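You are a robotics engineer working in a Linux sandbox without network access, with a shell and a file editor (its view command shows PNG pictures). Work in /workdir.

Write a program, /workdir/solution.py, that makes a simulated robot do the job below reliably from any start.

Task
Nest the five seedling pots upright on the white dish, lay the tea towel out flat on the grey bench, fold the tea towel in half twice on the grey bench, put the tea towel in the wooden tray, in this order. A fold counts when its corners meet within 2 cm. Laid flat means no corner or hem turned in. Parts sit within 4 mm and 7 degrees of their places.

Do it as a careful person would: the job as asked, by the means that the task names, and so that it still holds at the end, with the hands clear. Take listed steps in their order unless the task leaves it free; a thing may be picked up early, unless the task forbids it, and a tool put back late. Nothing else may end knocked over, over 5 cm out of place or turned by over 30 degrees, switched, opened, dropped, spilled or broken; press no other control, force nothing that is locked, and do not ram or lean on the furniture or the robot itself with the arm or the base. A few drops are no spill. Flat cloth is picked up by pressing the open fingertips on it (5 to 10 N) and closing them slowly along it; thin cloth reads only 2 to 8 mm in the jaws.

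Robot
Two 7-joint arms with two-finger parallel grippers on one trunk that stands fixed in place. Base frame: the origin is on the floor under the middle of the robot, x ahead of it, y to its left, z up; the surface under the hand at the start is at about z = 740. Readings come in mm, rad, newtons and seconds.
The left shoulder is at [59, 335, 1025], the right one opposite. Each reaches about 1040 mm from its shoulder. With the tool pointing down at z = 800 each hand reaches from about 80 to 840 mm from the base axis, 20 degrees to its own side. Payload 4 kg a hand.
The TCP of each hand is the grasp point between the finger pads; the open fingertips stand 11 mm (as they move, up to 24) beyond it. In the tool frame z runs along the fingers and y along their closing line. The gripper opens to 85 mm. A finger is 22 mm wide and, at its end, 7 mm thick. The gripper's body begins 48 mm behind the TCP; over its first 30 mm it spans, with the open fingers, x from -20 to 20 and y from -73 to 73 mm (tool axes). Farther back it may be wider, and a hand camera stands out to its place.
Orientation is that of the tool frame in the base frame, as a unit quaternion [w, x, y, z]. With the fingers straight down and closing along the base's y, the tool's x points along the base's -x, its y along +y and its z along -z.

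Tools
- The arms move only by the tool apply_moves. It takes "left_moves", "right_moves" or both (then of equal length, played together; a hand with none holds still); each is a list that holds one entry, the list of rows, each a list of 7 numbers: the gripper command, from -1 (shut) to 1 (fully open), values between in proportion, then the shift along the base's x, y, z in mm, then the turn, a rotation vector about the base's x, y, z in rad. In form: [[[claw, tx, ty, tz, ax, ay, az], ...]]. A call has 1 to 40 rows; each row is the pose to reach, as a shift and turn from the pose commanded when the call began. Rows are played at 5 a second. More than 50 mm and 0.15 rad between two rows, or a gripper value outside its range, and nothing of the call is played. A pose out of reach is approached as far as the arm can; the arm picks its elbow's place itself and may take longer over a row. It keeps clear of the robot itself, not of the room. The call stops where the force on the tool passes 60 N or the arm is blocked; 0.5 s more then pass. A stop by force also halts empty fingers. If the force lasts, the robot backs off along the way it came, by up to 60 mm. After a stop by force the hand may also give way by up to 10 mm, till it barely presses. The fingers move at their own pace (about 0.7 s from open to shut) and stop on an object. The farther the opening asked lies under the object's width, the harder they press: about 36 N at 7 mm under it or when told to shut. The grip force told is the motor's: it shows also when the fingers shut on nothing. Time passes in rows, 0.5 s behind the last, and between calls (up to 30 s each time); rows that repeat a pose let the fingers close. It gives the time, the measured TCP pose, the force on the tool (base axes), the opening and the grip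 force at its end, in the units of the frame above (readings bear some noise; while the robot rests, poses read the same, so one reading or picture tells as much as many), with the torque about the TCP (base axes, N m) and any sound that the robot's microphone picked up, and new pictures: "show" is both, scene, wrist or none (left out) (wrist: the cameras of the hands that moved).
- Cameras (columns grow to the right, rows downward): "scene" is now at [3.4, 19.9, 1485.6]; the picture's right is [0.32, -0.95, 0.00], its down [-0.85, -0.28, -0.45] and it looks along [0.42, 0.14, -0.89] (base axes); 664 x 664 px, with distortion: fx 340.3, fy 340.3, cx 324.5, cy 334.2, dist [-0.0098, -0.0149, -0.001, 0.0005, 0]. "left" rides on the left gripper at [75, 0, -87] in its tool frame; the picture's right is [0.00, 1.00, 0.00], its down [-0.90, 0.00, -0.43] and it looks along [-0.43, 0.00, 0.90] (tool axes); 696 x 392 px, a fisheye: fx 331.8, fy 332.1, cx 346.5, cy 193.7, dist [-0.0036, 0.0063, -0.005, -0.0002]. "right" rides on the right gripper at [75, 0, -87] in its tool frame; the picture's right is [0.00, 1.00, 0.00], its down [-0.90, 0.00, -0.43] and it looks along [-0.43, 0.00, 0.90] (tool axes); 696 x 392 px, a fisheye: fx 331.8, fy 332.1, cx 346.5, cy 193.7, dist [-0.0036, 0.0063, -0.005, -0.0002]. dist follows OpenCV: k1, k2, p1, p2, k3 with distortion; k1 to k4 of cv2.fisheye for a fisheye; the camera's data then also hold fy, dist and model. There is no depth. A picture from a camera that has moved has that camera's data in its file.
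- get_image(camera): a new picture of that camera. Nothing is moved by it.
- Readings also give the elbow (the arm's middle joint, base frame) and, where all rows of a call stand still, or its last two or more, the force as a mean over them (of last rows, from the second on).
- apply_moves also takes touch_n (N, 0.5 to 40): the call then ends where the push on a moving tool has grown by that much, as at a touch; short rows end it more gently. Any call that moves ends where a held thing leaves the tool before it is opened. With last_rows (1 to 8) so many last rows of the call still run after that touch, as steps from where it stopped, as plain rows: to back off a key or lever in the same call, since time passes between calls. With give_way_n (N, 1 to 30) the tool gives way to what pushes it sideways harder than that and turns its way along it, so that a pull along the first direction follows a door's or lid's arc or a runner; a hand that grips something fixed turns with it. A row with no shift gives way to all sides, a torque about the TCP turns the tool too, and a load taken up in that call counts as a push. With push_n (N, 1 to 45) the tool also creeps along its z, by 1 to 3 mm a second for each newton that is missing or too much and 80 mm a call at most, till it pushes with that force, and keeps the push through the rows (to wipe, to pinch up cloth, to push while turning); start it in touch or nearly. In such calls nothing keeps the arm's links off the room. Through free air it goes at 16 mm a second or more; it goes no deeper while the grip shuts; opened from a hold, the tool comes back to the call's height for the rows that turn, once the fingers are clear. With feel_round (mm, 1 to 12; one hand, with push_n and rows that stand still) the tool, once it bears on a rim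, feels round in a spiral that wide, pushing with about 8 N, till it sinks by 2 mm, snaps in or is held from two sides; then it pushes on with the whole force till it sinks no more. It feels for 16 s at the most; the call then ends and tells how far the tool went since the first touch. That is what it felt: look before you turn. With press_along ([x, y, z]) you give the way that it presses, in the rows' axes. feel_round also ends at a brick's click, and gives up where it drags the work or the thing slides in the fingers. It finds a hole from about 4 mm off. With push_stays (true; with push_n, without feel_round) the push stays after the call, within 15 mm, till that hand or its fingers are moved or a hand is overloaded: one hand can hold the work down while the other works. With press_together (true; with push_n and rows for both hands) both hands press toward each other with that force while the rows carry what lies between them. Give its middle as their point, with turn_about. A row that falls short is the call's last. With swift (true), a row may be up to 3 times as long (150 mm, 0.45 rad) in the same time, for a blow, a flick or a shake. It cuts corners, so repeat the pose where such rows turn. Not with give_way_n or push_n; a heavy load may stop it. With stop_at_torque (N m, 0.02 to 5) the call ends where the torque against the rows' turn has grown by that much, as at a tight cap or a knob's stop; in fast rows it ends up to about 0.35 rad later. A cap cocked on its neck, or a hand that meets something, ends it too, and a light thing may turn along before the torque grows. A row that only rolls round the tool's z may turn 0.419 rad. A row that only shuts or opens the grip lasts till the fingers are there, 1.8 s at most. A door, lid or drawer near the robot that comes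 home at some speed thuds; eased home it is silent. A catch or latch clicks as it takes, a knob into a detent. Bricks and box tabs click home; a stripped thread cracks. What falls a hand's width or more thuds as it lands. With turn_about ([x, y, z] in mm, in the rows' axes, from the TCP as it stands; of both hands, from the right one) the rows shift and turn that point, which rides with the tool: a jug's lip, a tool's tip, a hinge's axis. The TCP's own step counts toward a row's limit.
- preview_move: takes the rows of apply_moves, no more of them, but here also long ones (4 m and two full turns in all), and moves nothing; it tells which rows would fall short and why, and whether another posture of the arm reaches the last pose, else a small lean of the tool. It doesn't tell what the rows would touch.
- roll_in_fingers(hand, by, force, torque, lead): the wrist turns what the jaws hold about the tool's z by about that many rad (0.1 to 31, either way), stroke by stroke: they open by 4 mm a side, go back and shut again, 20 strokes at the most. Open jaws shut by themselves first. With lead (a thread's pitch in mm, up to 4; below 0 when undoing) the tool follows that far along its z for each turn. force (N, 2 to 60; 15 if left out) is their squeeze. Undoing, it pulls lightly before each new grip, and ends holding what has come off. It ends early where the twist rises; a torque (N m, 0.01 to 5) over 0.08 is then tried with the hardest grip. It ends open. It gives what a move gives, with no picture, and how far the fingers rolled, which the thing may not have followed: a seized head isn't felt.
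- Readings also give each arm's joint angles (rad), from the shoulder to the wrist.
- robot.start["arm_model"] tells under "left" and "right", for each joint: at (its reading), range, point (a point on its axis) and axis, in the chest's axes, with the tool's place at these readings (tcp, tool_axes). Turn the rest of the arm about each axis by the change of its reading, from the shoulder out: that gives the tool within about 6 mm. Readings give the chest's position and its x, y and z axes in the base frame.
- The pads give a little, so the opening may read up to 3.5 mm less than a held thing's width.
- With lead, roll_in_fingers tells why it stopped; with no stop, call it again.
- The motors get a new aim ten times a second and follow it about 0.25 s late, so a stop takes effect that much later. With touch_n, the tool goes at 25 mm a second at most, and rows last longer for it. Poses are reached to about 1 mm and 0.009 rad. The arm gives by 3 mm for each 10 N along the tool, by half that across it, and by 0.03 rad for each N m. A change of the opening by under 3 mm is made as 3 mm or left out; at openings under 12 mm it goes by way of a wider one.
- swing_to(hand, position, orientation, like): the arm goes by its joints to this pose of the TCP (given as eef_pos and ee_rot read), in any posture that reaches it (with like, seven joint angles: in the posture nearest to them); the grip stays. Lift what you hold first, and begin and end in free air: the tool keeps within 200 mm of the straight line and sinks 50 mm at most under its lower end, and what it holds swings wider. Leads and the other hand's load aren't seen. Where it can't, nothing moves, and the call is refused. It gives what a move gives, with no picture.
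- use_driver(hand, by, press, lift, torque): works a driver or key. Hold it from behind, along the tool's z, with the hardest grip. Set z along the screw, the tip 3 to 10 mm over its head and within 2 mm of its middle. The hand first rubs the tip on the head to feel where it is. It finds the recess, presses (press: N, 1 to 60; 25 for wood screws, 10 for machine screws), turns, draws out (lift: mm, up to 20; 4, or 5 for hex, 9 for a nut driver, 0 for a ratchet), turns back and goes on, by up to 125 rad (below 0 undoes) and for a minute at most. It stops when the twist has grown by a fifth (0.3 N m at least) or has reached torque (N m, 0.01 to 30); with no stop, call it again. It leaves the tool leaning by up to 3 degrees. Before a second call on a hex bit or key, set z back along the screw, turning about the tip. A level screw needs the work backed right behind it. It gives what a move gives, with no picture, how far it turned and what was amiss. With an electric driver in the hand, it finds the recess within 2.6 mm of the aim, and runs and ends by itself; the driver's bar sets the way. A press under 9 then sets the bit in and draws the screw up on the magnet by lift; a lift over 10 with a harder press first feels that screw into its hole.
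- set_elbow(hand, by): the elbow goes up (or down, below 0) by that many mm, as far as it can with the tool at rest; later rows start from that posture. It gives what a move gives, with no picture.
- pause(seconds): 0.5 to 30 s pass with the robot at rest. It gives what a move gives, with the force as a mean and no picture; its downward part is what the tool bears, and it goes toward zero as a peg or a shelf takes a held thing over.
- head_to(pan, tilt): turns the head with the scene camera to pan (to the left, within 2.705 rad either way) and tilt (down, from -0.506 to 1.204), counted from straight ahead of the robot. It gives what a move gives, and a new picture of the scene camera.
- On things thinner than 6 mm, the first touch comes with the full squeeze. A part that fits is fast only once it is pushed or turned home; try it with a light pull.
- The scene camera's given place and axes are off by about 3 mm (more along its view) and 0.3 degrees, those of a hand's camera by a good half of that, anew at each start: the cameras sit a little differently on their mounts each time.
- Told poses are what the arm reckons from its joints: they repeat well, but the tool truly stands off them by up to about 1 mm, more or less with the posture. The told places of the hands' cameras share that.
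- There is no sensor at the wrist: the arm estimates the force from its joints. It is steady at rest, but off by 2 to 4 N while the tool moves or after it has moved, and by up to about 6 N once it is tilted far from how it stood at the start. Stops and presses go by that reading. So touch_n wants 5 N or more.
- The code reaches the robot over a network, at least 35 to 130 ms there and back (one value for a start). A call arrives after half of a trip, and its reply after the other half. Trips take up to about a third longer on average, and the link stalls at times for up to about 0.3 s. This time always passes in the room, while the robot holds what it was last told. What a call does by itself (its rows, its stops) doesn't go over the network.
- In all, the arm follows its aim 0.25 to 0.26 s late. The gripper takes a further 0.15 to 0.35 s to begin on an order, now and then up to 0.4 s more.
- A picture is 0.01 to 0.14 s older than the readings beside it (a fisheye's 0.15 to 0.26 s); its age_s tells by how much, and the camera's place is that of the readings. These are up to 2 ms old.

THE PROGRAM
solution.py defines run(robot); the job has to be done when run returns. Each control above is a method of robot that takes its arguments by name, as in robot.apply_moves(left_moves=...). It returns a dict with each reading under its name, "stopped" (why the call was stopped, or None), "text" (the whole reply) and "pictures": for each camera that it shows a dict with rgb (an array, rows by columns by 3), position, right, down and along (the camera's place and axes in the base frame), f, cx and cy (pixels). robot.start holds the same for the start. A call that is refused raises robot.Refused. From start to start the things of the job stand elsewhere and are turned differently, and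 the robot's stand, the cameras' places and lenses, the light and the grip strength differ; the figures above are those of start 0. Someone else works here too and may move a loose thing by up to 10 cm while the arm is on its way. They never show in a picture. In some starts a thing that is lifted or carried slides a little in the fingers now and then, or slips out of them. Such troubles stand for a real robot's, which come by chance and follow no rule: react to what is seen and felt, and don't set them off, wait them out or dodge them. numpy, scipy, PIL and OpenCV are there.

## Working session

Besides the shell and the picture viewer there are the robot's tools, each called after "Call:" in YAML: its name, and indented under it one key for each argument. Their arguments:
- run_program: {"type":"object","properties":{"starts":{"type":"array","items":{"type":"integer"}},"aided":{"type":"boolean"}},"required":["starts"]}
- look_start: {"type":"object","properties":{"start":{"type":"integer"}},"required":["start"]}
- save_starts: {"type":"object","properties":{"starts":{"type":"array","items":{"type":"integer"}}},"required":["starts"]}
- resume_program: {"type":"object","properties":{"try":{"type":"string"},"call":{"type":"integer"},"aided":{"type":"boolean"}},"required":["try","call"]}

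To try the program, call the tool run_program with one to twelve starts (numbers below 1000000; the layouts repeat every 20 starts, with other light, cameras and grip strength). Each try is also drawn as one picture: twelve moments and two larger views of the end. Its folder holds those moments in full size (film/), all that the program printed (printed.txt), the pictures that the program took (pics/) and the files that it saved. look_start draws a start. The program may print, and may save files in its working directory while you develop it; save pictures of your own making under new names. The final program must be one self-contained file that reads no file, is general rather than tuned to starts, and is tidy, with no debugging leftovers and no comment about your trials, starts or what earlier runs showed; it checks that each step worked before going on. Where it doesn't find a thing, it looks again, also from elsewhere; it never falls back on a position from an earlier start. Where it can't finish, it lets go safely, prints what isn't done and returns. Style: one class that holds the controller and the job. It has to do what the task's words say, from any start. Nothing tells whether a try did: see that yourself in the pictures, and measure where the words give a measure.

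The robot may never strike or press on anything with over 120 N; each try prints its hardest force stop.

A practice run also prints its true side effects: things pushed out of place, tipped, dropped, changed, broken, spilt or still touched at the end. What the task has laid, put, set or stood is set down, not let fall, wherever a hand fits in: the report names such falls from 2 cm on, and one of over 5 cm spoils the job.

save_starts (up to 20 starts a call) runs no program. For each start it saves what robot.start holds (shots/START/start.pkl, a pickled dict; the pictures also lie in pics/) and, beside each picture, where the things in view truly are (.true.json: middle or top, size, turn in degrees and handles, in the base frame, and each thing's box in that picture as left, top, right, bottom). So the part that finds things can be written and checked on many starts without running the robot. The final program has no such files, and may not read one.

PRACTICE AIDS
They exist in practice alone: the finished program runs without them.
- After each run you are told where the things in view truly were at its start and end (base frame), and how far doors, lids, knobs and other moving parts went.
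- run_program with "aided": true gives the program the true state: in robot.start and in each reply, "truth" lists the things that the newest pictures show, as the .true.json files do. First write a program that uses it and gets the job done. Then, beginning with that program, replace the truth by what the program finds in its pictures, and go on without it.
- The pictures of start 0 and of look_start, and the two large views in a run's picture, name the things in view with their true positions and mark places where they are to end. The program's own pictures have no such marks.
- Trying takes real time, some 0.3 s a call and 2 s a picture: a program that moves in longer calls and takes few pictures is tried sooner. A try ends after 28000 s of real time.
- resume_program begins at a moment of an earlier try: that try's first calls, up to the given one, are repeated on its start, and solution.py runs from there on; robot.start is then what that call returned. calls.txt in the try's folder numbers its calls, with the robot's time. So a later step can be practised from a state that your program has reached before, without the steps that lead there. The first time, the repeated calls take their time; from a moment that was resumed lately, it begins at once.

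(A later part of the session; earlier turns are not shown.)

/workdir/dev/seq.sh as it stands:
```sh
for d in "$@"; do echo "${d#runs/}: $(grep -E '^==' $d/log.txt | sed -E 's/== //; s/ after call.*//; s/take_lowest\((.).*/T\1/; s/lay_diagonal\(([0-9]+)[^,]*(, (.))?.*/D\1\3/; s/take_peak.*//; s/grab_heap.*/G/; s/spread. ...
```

Call:
run_program:
  starts: [222,225,226,227,228,229,230,231,235,236,238,239]
  aided: true

```text
start 222: the program ran to its end; ended at 292 s after 193 calls; force stops 0; side effects: none; picture: runs/032_start222/film.png
truly, at the start (base frame, mm): white dish middle [516.0, 462.0, 746.0], turned -72.0 degrees; seedling pot middle [278.0, 589.0, 768.0], turned -87.0 degrees; seedling pot middle [291.0, 503.0, 768.0], turned -110.0 degrees; seedling pot middle [407.0, 607.0, 768.0], turned -84.0 degrees; seedling pot middle [382.0, 470.0, 768.0], turned -76.0 degrees; seedling pot middle [490.0, 595.0, 768.0], turned -90.0 degrees; tea towel middle [448.0, 157.0, 766.0], its own corners [[466.0, 305.0, 741.0], [388.0, 156.0, 743.0], [527.0, 67.0, 741.0], [435.0, 152.0, 816.0]], 20% lying open; grey bench top [580.0, 180.0, 740.0], turned 90.0 degrees; linen tray top [477.0, -170.0, 746.0], turned -72.0 degrees; wooden tray middle [477.0, -170.0, 755.0], turned -72.0 degrees
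truly, at the end (base frame, mm): white dish middle [516.0, 462.0, 746.0], turned -72.0 degrees; seedling pot middle [516.0, 463.0, 844.0], turned -87.0 degrees; seedling pot middle [516.0, 463.0, 826.0], turned -110.0 degrees; seedling pot middle [516.0, 463.0, 808.0], turned -84.0 degrees; seedling pot middle [517.0, 462.0, 790.0], turned -77.0 degrees; seedling pot middle [517.0, 463.0, 772.0], turned -90.0 degrees; tea towel middle [468.0, 169.0, 762.0], its own corners [[531.0, 259.0, 741.0], [492.0, 129.0, 744.0], [448.0, 168.0, 748.0], [381.0, 214.0, 763.0]], 18% lying open; grey bench top [580.0, 180.0, 740.0], turned 90.0 degrees; linen tray top [477.0, -171.0, 746.0], turned -72.0 degrees
Starting the towel again: the towel slipped out

start 225: the program ran to its end; ended at 553 s after 283 calls; force stops 0; side effects: none; picture: runs/032_start225/film.png
truly, at the start (base frame, mm): white dish middle [511.0, 482.0, 746.0], turned -87.0 degrees; seedling pot middle [256.0, 610.0, 768.0], turned -114.0 degrees; seedling pot middle [295.0, 487.0, 768.0], turned -73.0 degrees; seedling pot middle [370.0, 604.0, 768.0], turned -112.0 degrees; seedling pot middle [393.0, 500.0, 768.0], turned -87.0 degrees; seedling pot middle [485.0, 598.0, 768.0], turned -94.0 degrees; tea towel middle [448.0, 157.0, 766.0], its own corners [[466.0, 305.0, 741.0], [388.0, 156.0, 743.0], [527.0, 67.0, 741.0], [435.0, 152.0, 816.0]], 20% lying open; grey bench top [580.0, 180.0, 740.0], turned 90.0 degrees; linen tray top [456.0, -225.0, 746.0], turned -89.0 degrees; wooden tray middle [456.0, -225.0, 755.0], turned -89.0 degrees; yellow t-shirt middle [808.0, 74.0, 772.0], its own corners (two of the hem, then the upper outer ends) [[729.0, 70.0, 741.0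], [801.0, 78.0, 741.0], [857.0, -24.0, 741.0], [753.0, 151.0, 741.0]], the middle of its top edge [892.0, 52.0, 745.0], 20% lying open
truly, at the end (base frame, mm): white dish middle [511.0, 482.0, 746.0], turned -87.0 degrees; seedling pot middle [510.0, 482.0, 844.0], turned -116.0 degrees; seedling pot middle [511.0, 481.0, 826.0], turned -72.0 degrees; seedling pot middle [512.0, 481.0, 808.0], turned -104.0 degrees; seedling pot middle [512.0, 481.0, 790.0], turned -88.0 degrees; seedling pot middle [512.0, 481.0, 772.0], turned -96.0 degrees; tea towel middle [453.0, 66.0, 744.0], its own corners [[569.0, 173.0, 745.0], [582.0, 139.0, 746.0], [574.0, 128.0, 742.0], [570.0, 133.0, 743.0]], 29% lying open; grey bench top [580.0, 180.0, 740.0], turned 90.0 degrees; linen tray top [456.0, -225.0, 746.0], turned -89.0 degrees; wooden tray middle [456.0, -225.0, 755.0], turned -89.0 degrees
Trying a pot again: the pot has moved
Starting the towel again: the corners of the second fold do not meet

start 226: the program ran to its end; ended at 488 s after 265 calls; force stops 0; side effects: none; picture: runs/032_start226/film.png
truly, at the start (base frame, mm): white dish middle [504.0, 479.0, 746.0], turned -76.0 degrees; seedling pot middle [276.0, 593.0, 768.0], turned -97.0 degrees; seedling pot middle [276.0, 488.0, 768.0], turned -93.0 degrees; seedling pot middle [380.0, 594.0, 768.0], turned -93.0 degrees; seedling pot middle [404.0, 513.0, 768.0], turned -90.0 degrees; seedling pot middle [494.0, 600.0, 768.0], turned -94.0 degrees; tea towel middle [448.0, 157.0, 766.0], its own corners [[466.0, 305.0, 741.0], [388.0, 157.0, 743.0], [527.0, 68.0, 741.0], [435.0, 153.0, 816.0]], 20% lying open; grey bench top [580.0, 180.0, 740.0], turned 90.0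 degrees; linen tray top [482.0, -148.0, 746.0], turned -79.0 degrees; wooden tray middle [482.0, -148.0, 755.0], turned -79.0 degrees
truly, at the end (base frame, mm): white dish middle [504.0, 479.0, 746.0], turned -76.0 degrees; seedling pot middle [505.0, 480.0, 844.0], turned -98.0 degrees; seedling pot middle [504.0, 480.0, 826.0], turned -93.0 degrees; seedling pot middle [504.0, 480.0, 808.0], turned -93.0 degrees; seedling pot middle [506.0, 480.0, 772.0], turned -91.0 degrees; seedling pot middle [505.0, 480.0, 790.0], turned -94.0 degrees; tea towel middle [480.0, -126.0, 751.0], its own corners [[576.0, -27.0, 758.0], [569.0, -18.0, 747.0], [590.0, -30.0, 751.0], [596.0, -50.0, 747.0]], 25% lying open; grey bench top [580.0, 180.0, 740.0], turned 90.0 degrees; linen tray top [482.0, -148.0, 746.0], turned -79.0 degrees

start 227: the program ran to its end; ended at 525 s after 296 calls; force stops 0; side effects: none; picture: runs/032_start227/film.png
truly, at the start (base frame, mm): white dish middle [509.0, 481.0, 746.0], turned -85.0 degrees; seedling pot middle [257.0, 577.0, 768.0], turned -90.0 degrees; seedling pot middle [290.0, 500.0, 768.0], turned -90.0 degrees; seedling pot middle [375.0, 605.0, 768.0], turned -96.0 degrees; seedling pot middle [413.0, 481.0, 768.0], turned -95.0 degrees; seedling pot middle [491.0, 579.0, 768.0], turned -89.0 degrees; tea towel middle [448.0, 157.0, 766.0], its own corners [[466.0, 305.0, 741.0], [388.0, 156.0, 743.0], [527.0, 67.0, 741.0], [435.0, 152.0, 816.0]], 20% lying open; grey bench top [580.0, 180.0, 740.0], turned 90.0 degrees; linen tray top [382.0, -178.0, 746.0], turned -98.0 degrees; wooden tray middle [382.0, -178.0, 755.0], turned -98.0 degrees
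truly, at the end (base frame, mm): white dish middle [509.0, 481.0, 746.0], turned -85.0 degrees; seedling pot middle [510.0, 482.0, 844.0], turned -90.0 degrees; seedling pot middle [509.0, 481.0, 826.0], turned -90.0 degrees; seedling pot middle [509.0, 481.0, 808.0], turned -95.0 degrees; seedling pot middle [509.0, 481.0, 790.0], turned -95.0 degrees; seedling pot middle [510.0, 481.0, 772.0], turned -90.0 degrees; tea towel middle [384.0, -154.0, 750.0], its own corners [[509.0, -94.0, 756.0], [508.0, -90.0, 755.0], [514.0, -95.0, 752.0], [513.0, -85.0, 747.0]], 25% lying open; grey bench top [580.0, 180.0, 740.0], turned 90.0 degrees; linen tray top [381.0, -179.0, 746.0], turned -98.0 degrees

start 228: the program ran to its end; ended at 530 s after 294 calls; force stops 0; side effects: none; picture: runs/032_start228/film.png
truly, at the start (base frame, mm): white dish middle [498.0, 548.0, 746.0], turned -69.0 degrees; seedling pot middle [262.0, 690.0, 768.0], turned -88.0 degrees; seedling pot middle [289.0, 597.0, 768.0], turned -92.0 degrees; seedling pot middle [373.0, 691.0, 768.0], turned -118.0 degrees; seedling pot middle [387.0, 593.0, 768.0], turned -86.0 degrees; seedling pot middle [487.0, 679.0, 768.0], turned -88.0 degrees; tea towel middle [448.0, 257.0, 766.0], its own corners [[466.0, 405.0, 741.0], [388.0, 257.0, 743.0], [527.0, 168.0, 741.0], [435.0, 253.0, 816.0]], 20% lying open; grey bench top [580.0, 280.0, 740.0], turned 90.0 degrees; linen tray top [422.0, -31.0, 746.0], turned -75.0 degrees; wooden tray middle [422.0, -31.0, 755.0], turned -75.0 degrees
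truly, at the end (base frame, mm): white dish middle [498.0, 548.0, 746.0], turned -69.0 degrees; seedling pot middle [498.0, 549.0, 844.0], turned -88.0 degrees; seedling pot middle [498.0, 549.0, 826.0], turned -95.0 degrees; seedling pot middle [499.0, 549.0, 808.0], turned -118.0 degrees; seedling pot middle [498.0, 549.0, 772.0], turned -86.0 degrees; seedling pot middle [498.0, 549.0, 790.0], turned -88.0 degrees; tea towel middle [418.0, -7.0, 750.0], its own corners [[514.0, 92.0, 755.0], [509.0, 98.0, 755.0], [512.0, 102.0, 749.0], [515.0, 103.0, 747.0]], 25% lying open; grey bench top [580.0, 280.0, 740.0], turned 90.0 degrees; linen tray top [424.0, -35.0, 746.0], turned -76.0 degrees

start 229: the program ran to its end; ended at 450 s after 266 calls; force stops 0; side effects: none; picture: runs/032_start229/film.png
truly, at the start (base frame, mm): white dish middle [508.0, 472.0, 746.0], turned -96.0 degrees; seedling pot middle [273.0, 582.0, 768.0], turned -109.0 degrees; seedling pot middle [290.0, 500.0, 768.0], turned -90.0 degrees; seedling pot middle [376.0, 601.0, 768.0], turned -86.0 degrees; seedling pot middle [377.0, 475.0, 768.0], turned -80.0 degrees; seedling pot middle [480.0, 598.0, 768.0], turned -95.0 degrees; tea towel middle [448.0, 157.0, 766.0], its own corners [[466.0, 305.0, 741.0], [388.0, 156.0, 743.0], [527.0, 67.0, 741.0], [435.0, 152.0, 816.0]], 20% lying open; grey bench top [580.0, 180.0, 740.0], turned 90.0 degrees; linen tray top [414.0, -227.0, 746.0], turned -103.0 degrees; wooden tray middle [414.0, -227.0, 755.0], turned -103.0 degrees
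truly, at the end (base frame, mm): white dish middle [509.0, 472.0, 746.0], turned -96.0 degrees; seedling pot middle [509.0, 473.0, 844.0], turned -109.0 degrees; seedling pot middle [509.0, 473.0, 826.0], turned -90.0 degrees; seedling pot middle [509.0, 473.0, 808.0], turned -86.0 degrees; seedling pot middle [509.0, 473.0, 790.0], turned -80.0 degrees; seedling pot middle [510.0, 473.0, 772.0], turned -96.0 degrees; tea towel middle [435.0, 196.0, 743.0], its own corners [[697.0, 341.0, 741.0], [206.0, 364.0, 754.0], [183.0, 30.0, 743.0], [624.0, 69.0, 742.0]], 85% lying open; grey bench top [580.0, 180.0, 740.0], turned 90.0 degrees; linen tray top [415.0, -225.0, 746.0], turned -102.0 degrees; wooden tray middle [415.0, -225.0, 755.0], turned -102.0 degrees
Starting the towel again: the towel does not lie flat

start 230: the program ran to its end; ended at 362 s after 219 calls; force stops 1, the hardest at 60 N; side effects: none; picture: runs/032_start230/film.png
truly, at the start (base frame, mm): white dish middle [512.0, 497.0, 746.0], turned -107.0 degrees; seedling pot middle [297.0, 580.0, 768.0], turned -74.0 degrees; seedling pot middle [281.0, 494.0, 768.0], turned -89.0 degrees; seedling pot middle [401.0, 599.0, 768.0], turned -96.0 degrees; seedling pot middle [391.0, 511.0, 768.0], turned -80.0 degrees; seedling pot middle [490.0, 595.0, 768.0], turned -90.0 degrees; tea towel middle [448.0, 157.0, 766.0], its own corners [[466.0, 305.0, 741.0], [388.0, 157.0, 743.0], [527.0, 68.0, 741.0], [435.0, 153.0, 816.0]], 20% lying open; grey bench top [580.0, 180.0, 740.0], turned 90.0 degrees; linen tray top [407.0, -212.0, 746.0], turned -87.0 degrees; wooden tray middle [407.0, -212.0, 755.0], turned -87.0 degrees
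truly, at the end (base frame, mm): white dish middle [512.0, 497.0, 746.0], turned -107.0 degrees; seedling pot middle [512.0, 497.0, 826.0], turned -75.0 degrees; seedling pot middle [512.0, 498.0, 844.0], turned -89.0 degrees; seedling pot middle [512.0, 498.0, 808.0], turned -95.0 degrees; seedling pot middle [513.0, 497.0, 790.0], turned -79.0 degrees; seedling pot middle [513.0, 496.0, 772.0], turned -90.0 degrees; tea towel middle [327.0, -98.0, 762.0], its own corners [[354.0, -269.0, 747.0], [290.0, 65.0, 763.0], [472.0, -129.0, 750.0], [467.0, -65.0, 741.0]], 30% lying open; grey bench top [580.0, 180.0, 740.0], turned 90.0 degrees; linen tray top [406.0, -209.0, 746.0], turned -87.0 degrees; wooden tray middle [406.0, -209.0, 755.0], turned -87.0 degrees
Starting the towel again: stopped in row 5 (left hand): the arm was blocked; the commanded pose is now the measured one

start 231: the program ran to its end; ended at 478 s after 245 calls; force stops 0; side effects: none; picture: runs/032_start231/film.png
truly, at the start (base frame, mm): white dish middle [511.0, 464.0, 746.0], turned -113.0 degrees; seedling pot middle [294.0, 610.0, 768.0], turned -65.0 degrees; seedling pot middle [287.0, 516.0, 768.0], turned -103.0 degrees; seedling pot middle [413.0, 623.0, 768.0], turned -96.0 degrees; seedling pot middle [381.0, 491.0, 768.0], turned -104.0 degrees; seedling pot middle [490.0, 595.0, 768.0], turned -90.0 degrees; tea towel middle [448.0, 157.0, 766.0], its own corners [[466.0, 305.0, 741.0], [388.0, 157.0, 743.0], [527.0, 68.0, 741.0], [435.0, 153.0, 816.0]], 20% lying open; grey bench top [580.0, 180.0, 740.0], turned 90.0 degrees; linen tray top [454.0, -157.0, 746.0], turned -114.0 degrees; wooden tray middle [454.0, -157.0, 755.0], turned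 -114.0 degrees
truly, at the end (base frame, mm): white dish middle [511.0, 464.0, 746.0], turned -113.0 degrees; seedling pot middle [511.0, 464.0, 844.0], turned -65.0 degrees; seedling pot middle [510.0, 463.0, 826.0], turned -99.0 degrees; seedling pot middle [511.0, 464.0, 808.0], turned -96.0 degrees; seedling pot middle [511.0, 463.0, 790.0], turned -103.0 degrees; seedling pot middle [511.0, 463.0, 772.0], turned -90.0 degrees; tea towel middle [442.0, -165.0, 753.0], its own corners [[590.0, -137.0, 755.0], [589.0, -138.0, 753.0], [570.0, -133.0, 748.0], [575.0, -136.0, 747.0]], 26% lying open; grey bench top [580.0, 180.0, 740.0], turned 90.0 degrees; linen tray top [453.0, -159.0, 746.0], turned -114.0 degrees

start 235: the program ran to its end; ended at 427 s after 245 calls; force stops 0; side effects: none; picture: runs/032_start235/film.png
truly, at the start (base frame, mm): white dish middle [509.0, 488.0, 746.0], turned -78.0 degrees; seedling pot middle [255.0, 600.0, 768.0], turned -74.0 degrees; seedling pot middle [280.0, 487.0, 768.0], turned -97.0 degrees; seedling pot middle [369.0, 623.0, 768.0], turned -97.0 degrees; seedling pot middle [392.0, 496.0, 768.0], turned -85.0 degrees; seedling pot middle [481.0, 583.0, 768.0], turned -94.0 degrees; tea towel middle [448.0, 157.0, 766.0], its own corners [[466.0, 305.0, 741.0], [388.0, 156.0, 743.0], [527.0, 67.0, 741.0], [435.0, 152.0, 816.0]], 20% lying open; grey bench top [580.0, 180.0, 740.0], turned 90.0 degrees; linen tray top [487.0, -132.0, 746.0], turned -91.0 degrees; wooden tray middle [487.0, -132.0, 755.0], turned -91.0 degrees
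truly, at the end (base frame, mm): white dish middle [509.0, 488.0, 746.0], turned -78.0 degrees; seedling pot middle [509.0, 488.0, 844.0], turned -74.0 degrees; seedling pot middle [510.0, 487.0, 826.0], turned -101.0 degrees; seedling pot middle [510.0, 488.0, 808.0], turned -97.0 degrees; seedling pot middle [510.0, 487.0, 772.0], turned -85.0 degrees; seedling pot middle [509.0, 488.0, 790.0], turned -93.0 degrees; tea towel middle [445.0, 219.0, 741.0], its own corners [[197.0, 398.0, 741.0], [674.0, 371.0, 741.0], [692.0, 40.0, 741.0], [196.0, 52.0, 746.0]], 99% lying open; grey bench top [580.0, 180.0, 740.0], turned 90.0 degrees; linen tray top [489.0, -123.0, 746.0], turned -92.0 degrees
Trying a pot again: the pot has moved
Starting the towel again: the towel does not lie flat

start 236: the program ran to its end; ended at 489 s after 253 calls; force stops 0; side effects: none; picture: runs/032_start236/film.png
truly, at the start (base frame, mm): white dish middle [509.0, 449.0, 746.0], turned -51.0 degrees; seedling pot middle [289.0, 593.0, 768.0], turned -80.0 degrees; seedling pot middle [292.0, 488.0, 768.0], turned -95.0 degrees; seedling pot middle [384.0, 603.0, 768.0], turned -100.0 degrees; seedling pot middle [380.0, 471.0, 768.0], turned -125.0 degrees; seedling pot middle [489.0, 587.0, 768.0], turned -102.0 degrees; tea towel middle [448.0, 157.0, 766.0], its own corners [[466.0, 305.0, 741.0], [388.0, 156.0, 743.0], [527.0, 67.0, 741.0], [435.0, 152.0, 816.0]], 20% lying open; grey bench top [580.0, 180.0, 740.0], turned 90.0 degrees; linen tray top [480.0, -169.0, 746.0], turned -113.0 degrees; wooden tray middle [480.0, -169.0, 755.0], turned -113.0 degrees
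truly, at the end (base frame, mm): white dish middle [509.0, 449.0, 746.0], turned -51.0 degrees; seedling pot middle [510.0, 450.0, 844.0], turned -80.0 degrees; seedling pot middle [509.0, 450.0, 826.0], turned -95.0 degrees; seedling pot middle [509.0, 450.0, 808.0], turned -101.0 degrees; seedling pot middle [510.0, 449.0, 772.0], turned -128.0 degrees; seedling pot middle [510.0, 450.0, 790.0], turned -101.0 degrees; tea towel middle [488.0, -142.0, 751.0], its own corners [[626.0, -110.0, 756.0], [625.0, -117.0, 756.0], [620.0, -107.0, 750.0], [620.0, -107.0, 753.0]], 25% lying open; grey bench top [580.0, 180.0, 740.0], turned 90.0 degrees; linen tray top [480.0, -169.0, 746.0], turned -113.0 degrees

start 238: the program ran to its end; ended at 638 s after 317 calls; force stops 0; side effects: none; picture: runs/032_start238/film.png
truly, at the start (base frame, mm): white dish middle [505.0, 456.0, 746.0], turned -94.0 degrees; seedling pot middle [282.0, 580.0, 768.0], turned -86.0 degrees; seedling pot middle [294.0, 488.0, 768.0], turned -84.0 degrees; seedling pot middle [391.0, 615.0, 768.0], turned -105.0 degrees; seedling pot middle [376.0, 469.0, 768.0], turned -95.0 degrees; seedling pot middle [479.0, 599.0, 768.0], turned -91.0 degrees; tea towel middle [448.0, 157.0, 766.0], its own corners [[466.0, 305.0, 741.0], [388.0, 156.0, 743.0], [527.0, 67.0, 741.0], [435.0, 152.0, 816.0]], 20% lying open; grey bench top [580.0, 180.0, 740.0], turned 90.0 degrees; linen tray top [430.0, -182.0, 746.0], turned -85.0 degrees; wooden tray middle [430.0, -182.0, 755.0], turned -85.0 degrees; yellow t-shirt middle [808.0, 74.0, 772.0], its own corners (two of the hem, then the upper outer ends) [[729.0, 70.0, 741.0], [801.0, 78.0, 741.0], [857.0, -24.0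, 741.0], [753.0, 151.0, 741.0]], the middle of its top edge [892.0, 52.0, 745.0], 20% lying open
truly, at the end (base frame, mm): white dish middle [505.0, 456.0, 746.0], turned -94.0 degrees; seedling pot middle [505.0, 456.0, 844.0], turned -82.0 degrees; seedling pot middle [505.0, 456.0, 826.0], turned -83.0 degrees; seedling pot middle [506.0, 456.0, 808.0], turned -105.0 degrees; seedling pot middle [506.0, 456.0, 790.0], turned -94.0 degrees; seedling pot middle [505.0, 456.0, 772.0], turned 179.0 degrees; tea towel middle [434.0, -191.0, 752.0], its own corners [[545.0, -101.0, 753.0], [544.0, -98.0, 751.0], [550.0, -106.0, 750.0], [550.0, -107.0, 748.0]], 24% lying open; grey bench top [580.0, 180.0, 740.0], turned 90.0 degrees; linen tray top [430.0, -184.0, 746.0], turned -84.0 degrees
Trying a pot again: a pot does not show clearly
Trying a pot again: the pot slipped out

start 239: the program ran to its end; ended at 502 s after 280 calls; force stops 0; side effects: none; picture: runs/032_start239/film.png
truly, at the start (base frame, mm): white dish middle [506.0, 475.0, 746.0], turned -85.0 degrees; seedling pot middle [276.0, 634.0, 768.0], turned -127.0 degrees; seedling pot middle [279.0, 493.0, 768.0], turned -100.0 degrees; seedling pot middle [389.0, 590.0, 768.0], turned -86.0 degrees; seedling pot middle [414.0, 478.0, 768.0], turned -83.0 degrees; seedling pot middle [480.0, 592.0, 768.0], turned -93.0 degrees; tea towel middle [448.0, 157.0, 766.0], its own corners [[466.0, 305.0, 741.0], [388.0, 156.0, 743.0], [527.0, 67.0, 741.0], [435.0, 152.0, 816.0]], 20% lying open; grey bench top [580.0, 180.0, 740.0], turned 90.0 degrees; linen tray top [420.0, -229.0, 746.0], turned -116.0 degrees; wooden tray middle [420.0, -229.0, 755.0], turned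 -116.0 degrees
truly, at the end (base frame, mm): white dish middle [506.0, 476.0, 746.0], turned -85.0 degrees; seedling pot middle [507.0, 476.0, 844.0], turned -126.0 degrees; seedling pot middle [506.0, 476.0, 826.0], turned -101.0 degrees; seedling pot middle [507.0, 476.0, 808.0], turned -85.0 degrees; seedling pot middle [507.0, 476.0, 772.0], turned -82.0 degrees; seedling pot middle [508.0, 476.0, 790.0], turned -92.0 degrees; tea towel middle [525.0, 13.0, 744.0], its own corners [[666.0, 4.0, 744.0], [655.0, 70.0, 752.0], [664.0, 59.0, 746.0], [664.0, 52.0, 741.0]], 27% lying open; grey bench top [580.0, 180.0, 740.0], turned 90.0 degrees; linen tray top [423.0, -229.0, 746.0], turned -116.0 degrees; wooden tray middle [423.0, -229.0, 755.0], turned -116.0 degrees
Starting the towel again: the corners of the second fold do not meet
```

```bash
cd /workdir; sh dev/seq.sh runs/032_*; for d in runs/032_*; do echo "-- $d"; grep -E "^(RES|FORCED|SUCCESS|TRAY|== TRAY|FLAT)" $d/log.txt | cut -c1-200; done
```

```text
032_start222: G Tl Tr Tl [ the towel slipped out t=226] TRAYTEST goal (491.0-228.5j, <26.4, 315.1, 237.4) TRAYTEST goal (476.0-168.5j, <17.8, 315.1, 237.4) 
032_start225: G Tl Tr D582l Tl D575r Tl D590r Tl D580r S F1 F2 [ the corners of the second fold do not meet t=541] 
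032_start226: G Tl Tr D557l Tl D579r S F1 F2 ST square_up(((579.4-53.5j, <-166.2, False, True), 4 
032_start227: G Tl Tr D560l Tl D563r S F1 F2 ST square_up(((508.0-132.9j, <170.4, False, True), 3 
032_start228: G Tl Tr Tl Tr D567l Tl D590r S F1 F2 ST square_up(((523.7+59.0j, <-166.7, False, True), 4 
032_start229: G Tl Tr Tl D553l Tl D575r S [ the towel does not lie flat t=387] TRAYTEST goal (426.5-284.0j, <-3.8, 315.8, 234.7) TRAYTEST goal (411.5-224.0j, <-12.4, 315.8, 234.7) 
032_start230: G Tl Tr D560l Tl [ stopped in row 5 (left hand): the arm was blocked; the commanded pose is now the measured one t=287] TRAYTEST goal (419.6-269.9j, <11.9, 312.2, 233.4) TRAYTEST goal (404.6-209.9j, <3.3, 312.2, 233.4) 
032_start231: G Tl Tr D551l Tl D564r S F1 F2 ST 
032_start235: G Tl Tr D579l Tl D568r S [ the towel does not lie flat t=370] TRAYTEST goal (497.5-185.9j, <6.9, 317.9, 227.2) TRAYTEST goal (482.5-125.9j, <-1.7, 317.9, 227.2) 
032_start236: G Tl Tr D576l Tl D568r S F1 F2 ST square_up(((616.5-153.4j, <156.7, True, True), 44 
032_start238: G Tl Tr D567l Tl D581r S F1 F2 ST 
032_start239: G Tl Tr D554l Tl D584r S F1 F2 [ the corners of the second fold do not meet t=440] TRAYTEST goal (435.2-290.9j, <-17.7, 318.3, 229.5) TRAYTEST goal (420.2-230.9j, <-26.3, 318.3, 229.5) 
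-- runs/032_start222
== TRAYTEST goal (491.0-228.5j, <26.4, 315.1, 237.4)
TRAYTEST the towel dragged the tray
== TRAYTEST goal (476.0-168.5j, <17.8, 315.1, 237.4)
TRAYTEST the towel dragged the tray
TRAYEND (476.6-168.7j, <17.4, 315.5, 237.3) home (476.0-168.5j, <17.8, 315.1, 237.4)
-- runs/032_start225
FLAT1 seen -2.16 true -13.5 (693.0+339.0j, 201.0+2.0j, 697.0-8.0j, 199.0+344.0j) [743 747 741 741]
RES1 True (2.0-9.0j, 4.0-6.0j) top (536.0+51.0j, 535.0+399.0j) pass
RES2 spread 45.3 (-13.0+34.0j, -12.0-6.0j, -8.0-11.0j) z [746 745 743 742] W fringe 0.0+29.0j w 166.0 out True no T err -1.6-1.9j T 131.6+96.9j
-- runs/032_start226
FLAT1 seen -4.14 true -4.24 (690.0+388.0j, 200.0+42.0j, 696.0+45.0j, 196.0+384.0j) [745 745 747 741]
RES1 False (1.0+2.0j, 1.0+1.0j) top (535.0+59.0j, 534.0+404.0j) pass
RES2 spread 39.0 (-7.0+13.0j, -18.0-2.0j, -13.0-26.0j) z [751 743 741 741] B fringe 0.0+10.0j w 160.0 out True MEET T err -1.1+2.9j T 129.9+82.0j
RES3 spread 45.6 (-2.0+18.0j, 17.0-2.0j, 19.0-23.0j) z [755 749 750 747] B fringe 11.0+15.0j w 160.0 out True no T err -1.5-0.3j T 120.6+69.9j
RES3 spread 41.9 (-5.0+10.0j, 13.0-6.0j, 15.0-26.0j) z [758 747 751 747] B fringe 8.0+10.0j w 171.0 out True MEET T err <81.0 T 122.0+64.1j
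SUCCESS 483.5
-- runs/032_start227
FLAT1 seen -6.57 true -3.05 (693.0+366.0j, 194.0+29.0j, 690.0+23.0j, 197.0+374.0j) [741 744 741 741]
RES1 False (2.0+2.0j, 3.0-2.0j) top (535.0+59.0j, 536.0+403.0j) pass
RES2 spread 27.2 (-5.0+8.0j, 2.0+4.0j, 6.0-18.0j) z [750 749 744 741] B fringe 2.0+6.0j w 162.0 out True MEET T err -1.2-0.7j T 118.3+96.7j
RES3 spread 21.4 (-2.0+6.0j, 4.0+4.0j, 1.0+21.0j) z [757 756 752 747] B fringe 0.0+21.0j w 150.0 out True no T err <-79.6 T 132.2+62.1j
RES3 spread 10.0 (-2.0+4.0j, 5.0-0.0j, 3.0+9.0j) z [756 755 752 747] B fringe 0.0+8.0j w 154.0 out True MEET T err -0.5-2.0j T 128.0+63.3j
SUCCESS 520.5
-- runs/032_start228
FLAT1 seen -5.52 true -3.16 (695.0+475.0j, 193.0+145.0j, 690.0+132.0j, 200.0+485.0j) [741 741 742 741]
RES1 False (5.0+3.0j, 1.0+3.0j) top (534.0+126.0j, 535.0+471.0j) pass
RES2 spread 13.6 (-3.0+5.0j, -4.0+9.0j, 2.0-3.0j) z [748 748 742 741] B fringe 0.0+7.0j w 164.0 out True MEET T err 1.7-3.4j T 116.5+92.4j
RES3 spread 24.3 (-2.0+8.0j, -1.0+21.0j, 2.0+24.0j) z [754 755 749 747] B fringe 0.0+20.0j w 147.0 out True no T err 1.4-3.4j T 134.8+62.3j
RES3 spread 11.0 (-3.0+7.0j, 1.0+10.0j, 4.0+10.0j) z [755 755 749 747] B fringe 0.0+10.0j w 153.0 out True MEET T err 1.5-2.2j T 132.1+59.7j
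SUCCESS 523.8
-- runs/032_start229
FLAT1 seen the towel does not lie flat true 89.1 (697.0+341.0j, 183.0+30.0j, 624.0+69.0j, 206.0+364.0j) [741 743 742 754]
== TRAYTEST goal (426.5-284.0j, <-3.8, 315.8, 234.7)
TRAYTEST the towel dragged the tray
== TRAYTEST goal (411.5-224.0j, <-12.4, 315.8, 234.7)
TRAYTEST the towel dragged the tray
TRAYEND (412.5-222.3j, <-12.1, 315.7, 234.7) home (411.5-224.0j, <-12.4, 315.8, 234.7)
-- runs/032_start230
== TRAYTEST goal (419.6-269.9j, <11.9, 312.2, 233.4)
TRAYTEST the towel dragged the tray
== TRAYTEST goal (404.6-209.9j, <3.3, 312.2, 233.4)
TRAYTEST the towel dragged the tray
TRAYEND (404.0-206.5j, <3.2, 312.1, 233.8) home (404.6-209.9j, <3.3, 312.2, 233.4)
-- runs/032_start231
FLAT1 seen -3.05 true -7.35 (694.0+386.0j, 200.0+47.0j, 695.0+44.0j, 199.0+393.0j) [745 741 745 741]
RES1 False (1.0+3.0j, 1.0-2.0j) top (535.0+61.0j, 534.0+405.0j) pass
RES2 spread 23.0 (-2.0-1.0j, -19.0-2.0j, -22.0-5.0j) z [752 749 742 741] B fringe <89.9 w 169.0 out True MEET T err 0.8+1.3j T 129.0+77.3j
RES3 spread 20.4 (<-90.0, -20.0-5.0j, -14.0-5.0j) z [755 753 748 747] B fringe <89.9 w 166.0 out True MEET T err 0.8+2.8j T 131.7+71.8j
SUCCESS 472.3
-- runs/032_start235
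FLAT1 seen the towel does not lie flat true -36.2 (674.0+371.0j, 196.0+52.0j, 692.0+40.0j, 197.0+398.0j) [741 746 741 741]
== TRAYTEST goal (497.5-185.9j, <6.9, 317.9, 227.2)
TRAYTEST the towel dragged the tray
== TRAYTEST goal (482.5-125.9j, <-1.7, 317.9, 227.2)
TRAYTEST the towel dragged the tray
TRAYEND (484.7-119.2j, <-2.4, 317.3, 230.7) home (482.5-125.9j, <-1.7, 317.9, 227.2)
-- runs/032_start236
FLAT1 seen -8.33 true -4.15 (691.0+378.0j, 191.0+44.0j, 684.0+33.0j, 195.0+390.0j) [741 746 741 741]
RES1 True (0.0-3.0j, 2.0-5.0j) top (534.0+50.0j, 535.0+396.0j) pass
RES2 spread 16.0 (-1.0+12.0j, -5.0+15.0j, -4.0+8.0j) z [749 747 746 744] W fringe 0.0+15.0j w 156.0 out True MEET T err -2.2-0.7j T 129.0+76.3j
RES3 spread 30.1 (1.0+11.0j, -9.0+29.0j, -8.0+28.0j) z [754 752 753 751] W fringe 0.0+27.0j w 138.0 out True no T err -1.7-2.4j T 135.1+58.0j
RES3 spread 11.2 (-2.0+7.0j, -8.0+7.0j, -8.0+7.0j) z [756 756 753 750] W fringe 0.0+8.0j w 147.0 out True MEET T err -2.2-3.8j T 131.3+55.2j
SUCCESS 483.2
-- runs/032_start238
FLAT1 seen 7.11 true -2.25 (691.0+351.0j, 199.0+1.0j, 696.0+6.0j, 195.0+347.0j) [741 741 741 741]
RES1 False (2.0+2.0j, <180.0) top (536.0+61.0j, 532.0+406.0j) pass
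RES2 spread 18.4 (0.0+6.0j, 7.0-7.0j, 6.0-11.0j) z [751 748 745 742] B fringe 1.0+2.0j w 166.0 out True MEET T err 1.3-1.9j T 114.3+96.3j
RES3 spread 10.8 (-1.0+3.0j, 5.0-5.0j, 4.0-6.0j) z [753 751 750 748] B fringe 0.0+2.0j w 158.0 out True MEET T err 3.5-1.8j T 130.3+71.1j
SUCCESS 632.8
-- runs/032_start239
FLAT1 seen 5.99 true 1.27 (693.0+355.0j, 199.0+7.0j, 696.0+12.0j, 198.0+352.0j) [743 741 744 741]
RES1 False (3.0+2.0j, 3.0+0.0j) top (536.0+56.0j, 535.0+401.0j) pass
RES2 spread 66.9 (-30.0+60.0j, -18.0+52.0j, -16.0+45.0j) z [744 752 746 741] B fringe 0.0+30.0j w 124.0 out True no T err 2.8-2.8j T 135.6+43.6j
== TRAYTEST goal (435.2-290.9j, <-17.7, 318.3, 229.5)
TRAYTEST the towel dragged the tray
== TRAYTEST goal (420.2-230.9j, <-26.3, 318.3, 229.5)
TRAYTEST the towel dragged the tray
TRAYEND (423.4-229.2j, <-26.6, 318.4, 228.1) home (420.2-230.9j, <-26.3, 318.3, 229.5)
```

```bash
cd /workdir && grep -n -B14 -A14 -E "STOP.*(blocked|force)" runs/032_start230/log.txt | cut -c1-330 | head -90; tail -5 runs/032_start226/log.txt | cut -c1-300
```

```text
10-    s004_locate_dish_610_left [[466, 305, 741], [388, 157, 743], [527, 68, 741], [435, 153, 816]] open 0.2
11-      fit_rim -> (510.1+497.2j, 753.3, 1.00)
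12-24s/30 nest_pots_665 | l 442.3+496.6j z1049.3 F[-1.5,-0.6,-0.3] gap 85.3 gf 0 J[-0.5,0.3,-0.1,1.5,0.0,1.4,1.9] 
13-    s005_nest_pots_665_left
14-27s/34 take_pot_696 | l 489.2+590.6j z830.8 F[-2.2,0.0,-1.4] gap 75.2 gf 0 J[-0.5,0.7,0.1,1.6,-0.1,0.9,1.1] 
15-    s006_take_pot_697_left
16-      fit_rim -> (490.3+596.3j, 794.8, 1.00)
17-28s/36 take_pot_707 | l 489.7+594.0j z804.3 F[-1.9,0.1,0.4] gap 75.2 gf 0 J[-0.5,0.7,0.1,1.6,-0.1,0.8,1.1] 
18-29s/38 take_pot_708 | l 488.2+594.8j z778.8 F[-1.7,-0.7,1.2] gap 75.2 gf 0 J[-0.5,0.7,0.1,1.6,-0.1,0.8,1.2] 
19-31s/40 take_pot_710 | l 488.1+594.7j z779.1 F[-1.8,-0.6,1.2] gap 57.5 gf 23 J[-0.5,0.7,0.1,1.6,-0.1,0.8,1.2] 
20-33s/42 set_pot_781 | l 465.1+524.3j z848.7 F[-1.4,1.3,0.9] gap 57.5 gf 24 J[-0.4,0.5,0.1,1.8,-0.1,0.9,1.0] 
21-    s007_set_pot_785_left
22-      fit_rim -> (513.1+498.6j, 752.5, 1.00)
23-34s/44 lower_pot_793 | l 511.6+497.6j z848.8 F[-3.6,-0.3,-0.6] gap 57.5 gf 23 J[-0.3,0.6,0.1,1.6,-0.1,0.9,0.9] 
24:37s/47 lower_pot_794 | l 512.5+496.5j z783.0 F[-1.4,0.1,2.3] gap 57.5 gf 24 J[-0.3,0.7,0.1,1.7,-0.1,0.7,0.9] STOP stopped in row 14 (left hand): the force on the tool changed by as much as was asked; the 
25-39s/49 lower_pot_795 | l 512.6+496.5j z783.0 F[-1.4,0.1,2.1] gap 72.8 gf 0 J[-0.3,0.7,0.1,1.7,-0.1,0.7,0.9] 
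26-40s/50 lower_pot_796 | l 512.1+496.4j z828.3 F[-0.3,0.5,-0.2] gap 72.8 gf 0 J[-0.3,0.6,0.1,1.7,-0.1,0.9,0.9] 
27-43s/52 take_pot_696 | l 394.7+507.9j z830.3 F[-1.4,-1.0,-0.5] gap 72.8 gf 0 J[-0.2,0.5,0.4,2.0,-0.3,0.7,-0.0] 
28-    s008_take_pot_697_left
29-      fit_rim -> (389.7+512.9j, 794.5, 1.00)
30-44s/56 take_pot_707 | l 390.2+511.1j z803.8 F[-1.9,0.0,0.7] gap 72.8 gf 0 J[-0.2,0.5,0.4,2.1,-0.3,0.6,0.0] 
31-45s/57 take_pot_708 | l 390.5+511.6j z779.1 F[-1.3,1.3,2.6] gap 72.8 gf 0 J[-0.3,0.6,0.4,2.1,-0.4,0.6,0.1] 
32-47s/59 take_pot_710 | l 390.7+512.0j z779.5 F[-1.3,0.9,1.8] gap 56.8 gf 24 J[-0.2,0.6,0.4,2.1,-0.4,0.6,0.1] 
33-49s/61 set_pot_781 | l 473.4+457.3j z852.8 F[-2.8,1.1,0.3] gap 56.8 gf 24 J[-0.0,0.5,0.4,1.8,-0.3,0.9,-0.2] 
34-    s009_set_pot_785_left
35-      fit_rim -> (512.2+497.6j, 798.1, 1.00)
36-      fit_rim -> (410.0+400.4j, 685.4, 0.00)
37-50s/64 lower_pot_793 | l 512.3+498.1j z852.5 F[-3.9,-0.3,0.2] gap 56.8 gf 24 J[-0.1,0.6,0.4,1.6,-0.3,1.0,-0.2] 
38:53s/68 lower_pot_794 | l 512.4+496.7j z801.3 F[-1.7,-0.6,1.4] gap 56.8 gf 24 J[-0.1,0.7,0.4,1.7,-0.3,0.8,-0.1] STOP stopped in row 12 (left hand): the force on the tool changed by as much as was asked; the 
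39-54s/70 lower_pot_795 | l 512.4+496.7j z801.3 F[-1.6,-0.6,1.1] gap 72.4 gf 0 J[-0.1,0.7,0.4,1.7,-0.3,0.8,-0.1] 
40-55s/71 lower_pot_796 | l 511.7+496.5j z846.7 F[-2.1,-0.6,-0.6] gap 72.4 gf 0 J[-0.1,0.6,0.4,1.7,-0.3,0.9,-0.2] 
41-58s/72 take_pot_696 | l 403.8+594.2j z830.1 F[-0.6,-1.2,0.9] gap 75.2 gf 0 J[-0.5,0.5,0.2,1.8,-0.2,0.8,0.8] 
42-    s010_take_pot_697_left
43-      fit_rim -> (399.8+600.9j, 793.4, 1.00)
44-59s/74 take_pot_707 | l 399.6+598.7j z803.8 F[-1.4,-1.2,1.2] gap 75.2 gf 0 J[-0.5,0.6,0.2,1.9,-0.2,0.7,0.8] 
45-60s/76 take_pot_708 | l 399.4+598.4j z778.8 F[-1.0,0.7,1.3] gap 75.2 gf 0 J[-0.5,0.6,0.2,1.9,-0.2,0.6,0.8] 
46-62s/78 take_pot_710 | l 399.8+598.6j z779.3 F[-0.7,0.1,0.9] gap 57.5 gf 24 J[-0.5,0.6,0.2,1.9,-0.2,0.7,0.8] 
47-64s/80 set_pot_781 | l 457.0+496.6j z871.1 F[-1.9,0.0,-0.1] gap 57.5 gf 24 J[-0.3,0.5,0.2,1.8,-0.1,0.9,0.5] 
48-    s011_set_pot_785_left
49-      fit_rim -> (512.4+498.2j, 815.8, 1.00)
50-      fit_rim -> (421.5+500.5j, 770.7, 0.02)
51-65s/82 lower_pot_793 | l 512.7+496.8j z871.1 F[-2.9,-0.1,1.0] gap 57.5 gf 24 J[-0.2,0.6,0.2,1.6,-0.1,1.0,0.5] 
52:68s/86 lower_pot_794 | l 511.2+497.1j z819.1 F[-0.9,-0.1,1.8] gap 57.5 gf 24 J[-0.2,0.6,0.2,1.7,-0.2,0.8,0.5] STOP stopped in row 12 (left hand): the force on the tool changed by as much as was asked; the 
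53-70s/88 lower_pot_795 | l 511.0+498.0j z819.0 F[-1.0,0.1,1.0] gap 72.0 gf 0 J[-0.2,0.6,0.2,1.7,-0.2,0.8,0.5] 
54-71s/89 lower_pot_796 | l 511.6+497.6j z864.3 F[0.0,-1.4,-0.4] gap 72.0 gf 0 J[-0.2,0.6,0.2,1.6,-0.1,0.9,0.5] 
55-73s/91 take_pot_696 | l 301.4+576.1j z830.8 F[-1.8,-0.3,1.1] gap 74.8 gf 0 J[-0.5,0.4,0.4,2.1,-0.3,0.7,0.3] 
56-    s012_take_pot_697_left
57-      fit_rim -> (296.2+581.1j, 794.5, 1.00)
58-74s/93 take_pot_707 | l 298.0+579.5j z803.9 F[-2.7,0.1,2.0] gap 74.8 gf 0 J[-0.5,0.5,0.4,2.2,-0.3,0.6,0.3] 
59-76s/94 take_pot_708 | l 297.1+579.7j z779.0 F[-3.1,-0.8,0.2] gap 74.8 gf 0 J[-0.6,0.5,0.3,2.2,-0.3,0.5,0.4] 
60-77s/95 take_pot_710 | l 297.0+579.7j z779.2 F[-3.2,-1.0,0.2] gap 57.5 gf 24 J[-0.6,0.5,0.3,2.2,-0.3,0.5,0.4] 
61-80s/98 set_pot_781 | l 473.5+457.5j z888.5 F[-3.1,-1.0,-1.4] gap 57.5 gf 25 J[-0.0,0.4,0.4,1.8,-0.2,1.0,-0.3] 
62-    s013_set_pot_785_left
63-      fit_rim -> (510.5+499.8j, 833.8, 1.00)
64-      fit_rim -> (413.3+400.6j, 721.5, 0.00)
65-81s/101 lower_pot_793 | l 511.8+497.5j z888.5 F[-2.1,-1.5,-0.9] gap 57.5 gf 24 J[-0.1,0.6,0.4,1.6,-0.2,1.0,-0.2] 
66:84s/104 lower_pot_794 | l 512.3+497.0j z837.0 F[-2.2,0.8,1.3] gap 57.5 gf 24 J[-0.1,0.6,0.4,1.7,-0.3,0.9,-0.2] STOP stopped in row 12 (left hand): the force on the tool changed by as much as was asked; the 
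67-85s/106 lower_pot_795 | l 512.3+497.0j z837.1 F[-2.4,0.6,1.0] gap 72.0 gf 0 J[-0.1,0.6,0.4,1.7,-0.3,0.9,-0.2] 
68-86s/107 lower_pot_796 | l 511.9+496.8j z881.7 F[-1.7,0.5,-0.4] gap 72.0 gf 0 J[-0.1,0.6,0.4,1.6,-0.2,1.0,-0.2] 
69-89s/108 take_pot_696 | l 285.7+491.8j z831.1 F[-1.9,0.8,2.0] gap 74.8 gf 0 J[-0.4,0.3,0.2,2.3,-0.1,0.6,0.8] 
70-    s014_take_pot_697_left
71-      fit_rim -> (280.9+495.5j, 794.3, 1.00)
72-90s/110 take_pot_707 | l 280.9+493.5j z804.0 F[-2.5,0.3,2.7] gap 74.8 gf 0 J[-0.5,0.3,0.2,2.4,-0.2,0.4,0.8] 
73-91s/111 take_pot_708 | l 281.4+493.5j z778.9 F[-1.7,2.1,2.8] gap 74.8 gf 0 J[-0.5,0.4,0.2,2.4,-0.2,0.3,0.9] 
74-93s/113 take_pot_710 | l 281.3+493.5j z779.2 F[-1.9,1.8,2.6] gap 58.0 gf 24 J[-0.5,0.4,0.2,2.4,-0.2,0.3,0.9] 
75-96s/116 set_pot_781 | l 456.9+496.7j z906.4 F[-3.0,1.5,0.0] gap 58.0 gf 24 J[-0.3,0.4,0.2,1.7,-0.1,1.0,0.5] 
76-    s015_set_pot_785_left
77-      fit_rim -> (512.1+499.1j, 851.7, 1.00)
78-      fit_rim -> (422.9+500.6j, 812.9, 0.05)
79-96s/118 lower_pot_793 | l 511.6+497.3j z906.7 F[-3.0,0.7,-0.5] gap 58.0 gf 24 J[-0.2,0.5,0.2,1.6,-0.1,1.1,0.5] 
80:100s/122 lower_pot_794 | l 512.4+497.1j z855.2 F[-0.2,-0.4,2.3] gap 58.0 gf 24 J[-0.2,0.6,0.2,1.6,-0.1,0.9,0.5] STOP stopped in row 12 (left hand): the force on the tool changed by as much as was asked; the 
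81-101s/124 lower_pot_795 | l 512.5+497.1j z855.2 F[0.0,-0.7,1.5] gap 72.0 gf 0 J[-0.2,0.6,0.2,1.6,-0.1,0.9,0.5] 
82-102s/125 lower_pot_796 | l 511.8+496.9j z899.5 F[-1.7,-0.9,-1.1] gap 72.0 gf 0 J[-0.2,0.5,0.2,1.6,-0.1,1.1,0.5] 
83-105s/127 survey_stack_646 | l 512.6+551.5j z922.0 F[-2.8,-2.3,0.9] gap 83.2 gf 0 J[-0.6,0.6,-0.2,1.4,0.1,1.1,2.0] 
84-    s016_survey_stack_648_left [[466, 305, 741], [388, 157, 743], [527, 68, 741], [435, 153, 816]] open 0.2
85-      fit_rim -> (514.5+497.4j, 870.2, 1.00)
86-107s/130 park_560 | l 449.5+560.6j z1000.3 F[-0.4,1.1,-0.1] gap 83.2 gf 0 J[-0.6,0.4,-0.1,1.5,0.0,1.3,1.7] | r 449.9-560.1j z999.4 F[1.1,0.6,1.0] gap 85.3 gf 0 J[-0.0,0.4,0.7,1.5,-0.3,1.3,2.0] 
87-    s017_locate_tray_569_scene [[466, 305, 741], [388, 157, 743], [527, 68, 741], [435, 153, 816]] open 0.2
88-      find_tray -> (404.5-209.4j, <3.2, 312.7, 233.9)
89-== grab_heap() after call 71
90-    s018_grab_heap_843_scene [[466, 305, 741], [388, 157, 743], [527, 68, 741], [435, 153, 816]] open 0.2
91-113s/138 grab_heap_852 | l 453.0+141.7j z829.6 F[-2.0,0.5,0.1] gap 60.1 gf 0 J[0.3,0.6,-0.2,1.8,0.1,0.8,0.2] 
92:117s/148 grab_heap_853 | l 453.5+140.5j z739.5 F[-1.8,0.6,3.3] gap 60.1 gf 1 J[0.3,0.7,-0.2,1.9,0.2,0.6,0.2] STOP stopped in row 20 (left hand): the force on the tool changed by as much as was asked; the 
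93-123s/177 grab_heap_854 | l 455.4+140.1j z744.8 F[-1.4,0.1,6.7] gap 4.8 gf 41 J[0.3,0.7,-0.2,1.9,0.2,0.6,0.2] 
94-126s/191 lift_862 | l 453.5+140.8j z1145.9 F[-2.6,-3.0,-0.7] gap 4.8 gf 41 J[0.2,-0.2,-0.2,1.9,-0.1,0.8,0.5] 
95-== take_lowest(left
96-130s/210 hoist_869 | l 540.0+0.2j z1609.2 F[-1.2,-1.9,0.5] gap 4.8 gf 41 J[0.1,0.3,0.2,0.6,-1.3,1.3,0.8] 
97-135s/226 find_tip_875 | r 494.4-163.8j z934.4 F[-2.8,-1.7,3.8] gap 85.3 gf 0 J[-0.5,1.0,-0.1,2.1,-1.4,1.5,3.1] 
98-    s019_find_tip_876_right [[510, 34, 1377], [559, -68, 1398], [528, -66, 1491], [521, 45, 1600]] open 0.08
99-136s/234 find_tip_880 | l 540.4-0.1j z1570.1 F[-1.8,-1.3,2.8] gap 4.8 gf 40 J[0.2,0.2,0.2,0.8,-1.3,1.3,1.0] 
      find_stripes -> (567.6-20.0j, <-167.6, 0.83)
RES3 spread 41.9 (-5.0+10.0j, 13.0-6.0j, 15.0-26.0j) z [758 747 751 747] B fringe 8.0+10.0j w 171.0 out True MEET T err <81.0 T 122.0+64.1j
SUCCESS 483.5
487s/1076 park_560 | l 450.2+561.1j z1001.5 F[-0.6,0.1,-1.1] gap 85.2 gf 0 J[-0.5,0.4,0.1,1.5,-0.0,1.3,1.8] | r 449.6-559.7j z999.9 F[0.3,-0.4,1.8] gap 84.8 gf 0 J[-0.7,0.4,-0.2,1.5,0.1,1.3,1.7] 
488s/1076 park_560 | l 450.3+559.9j z1000.4 F[-1.2,0.1,-0.7] gap 85.2 gf 0 J[-0.5,0.4,0.1,1.5,-0.0,1.3,1.8] | r 450.7-560.6j z999.8 F[-0.2,-0.3,1.4] gap 84.8 gf 0 J[-0.7,0.4,-0.2,1.5,0.1,1.3,1.7] 
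```

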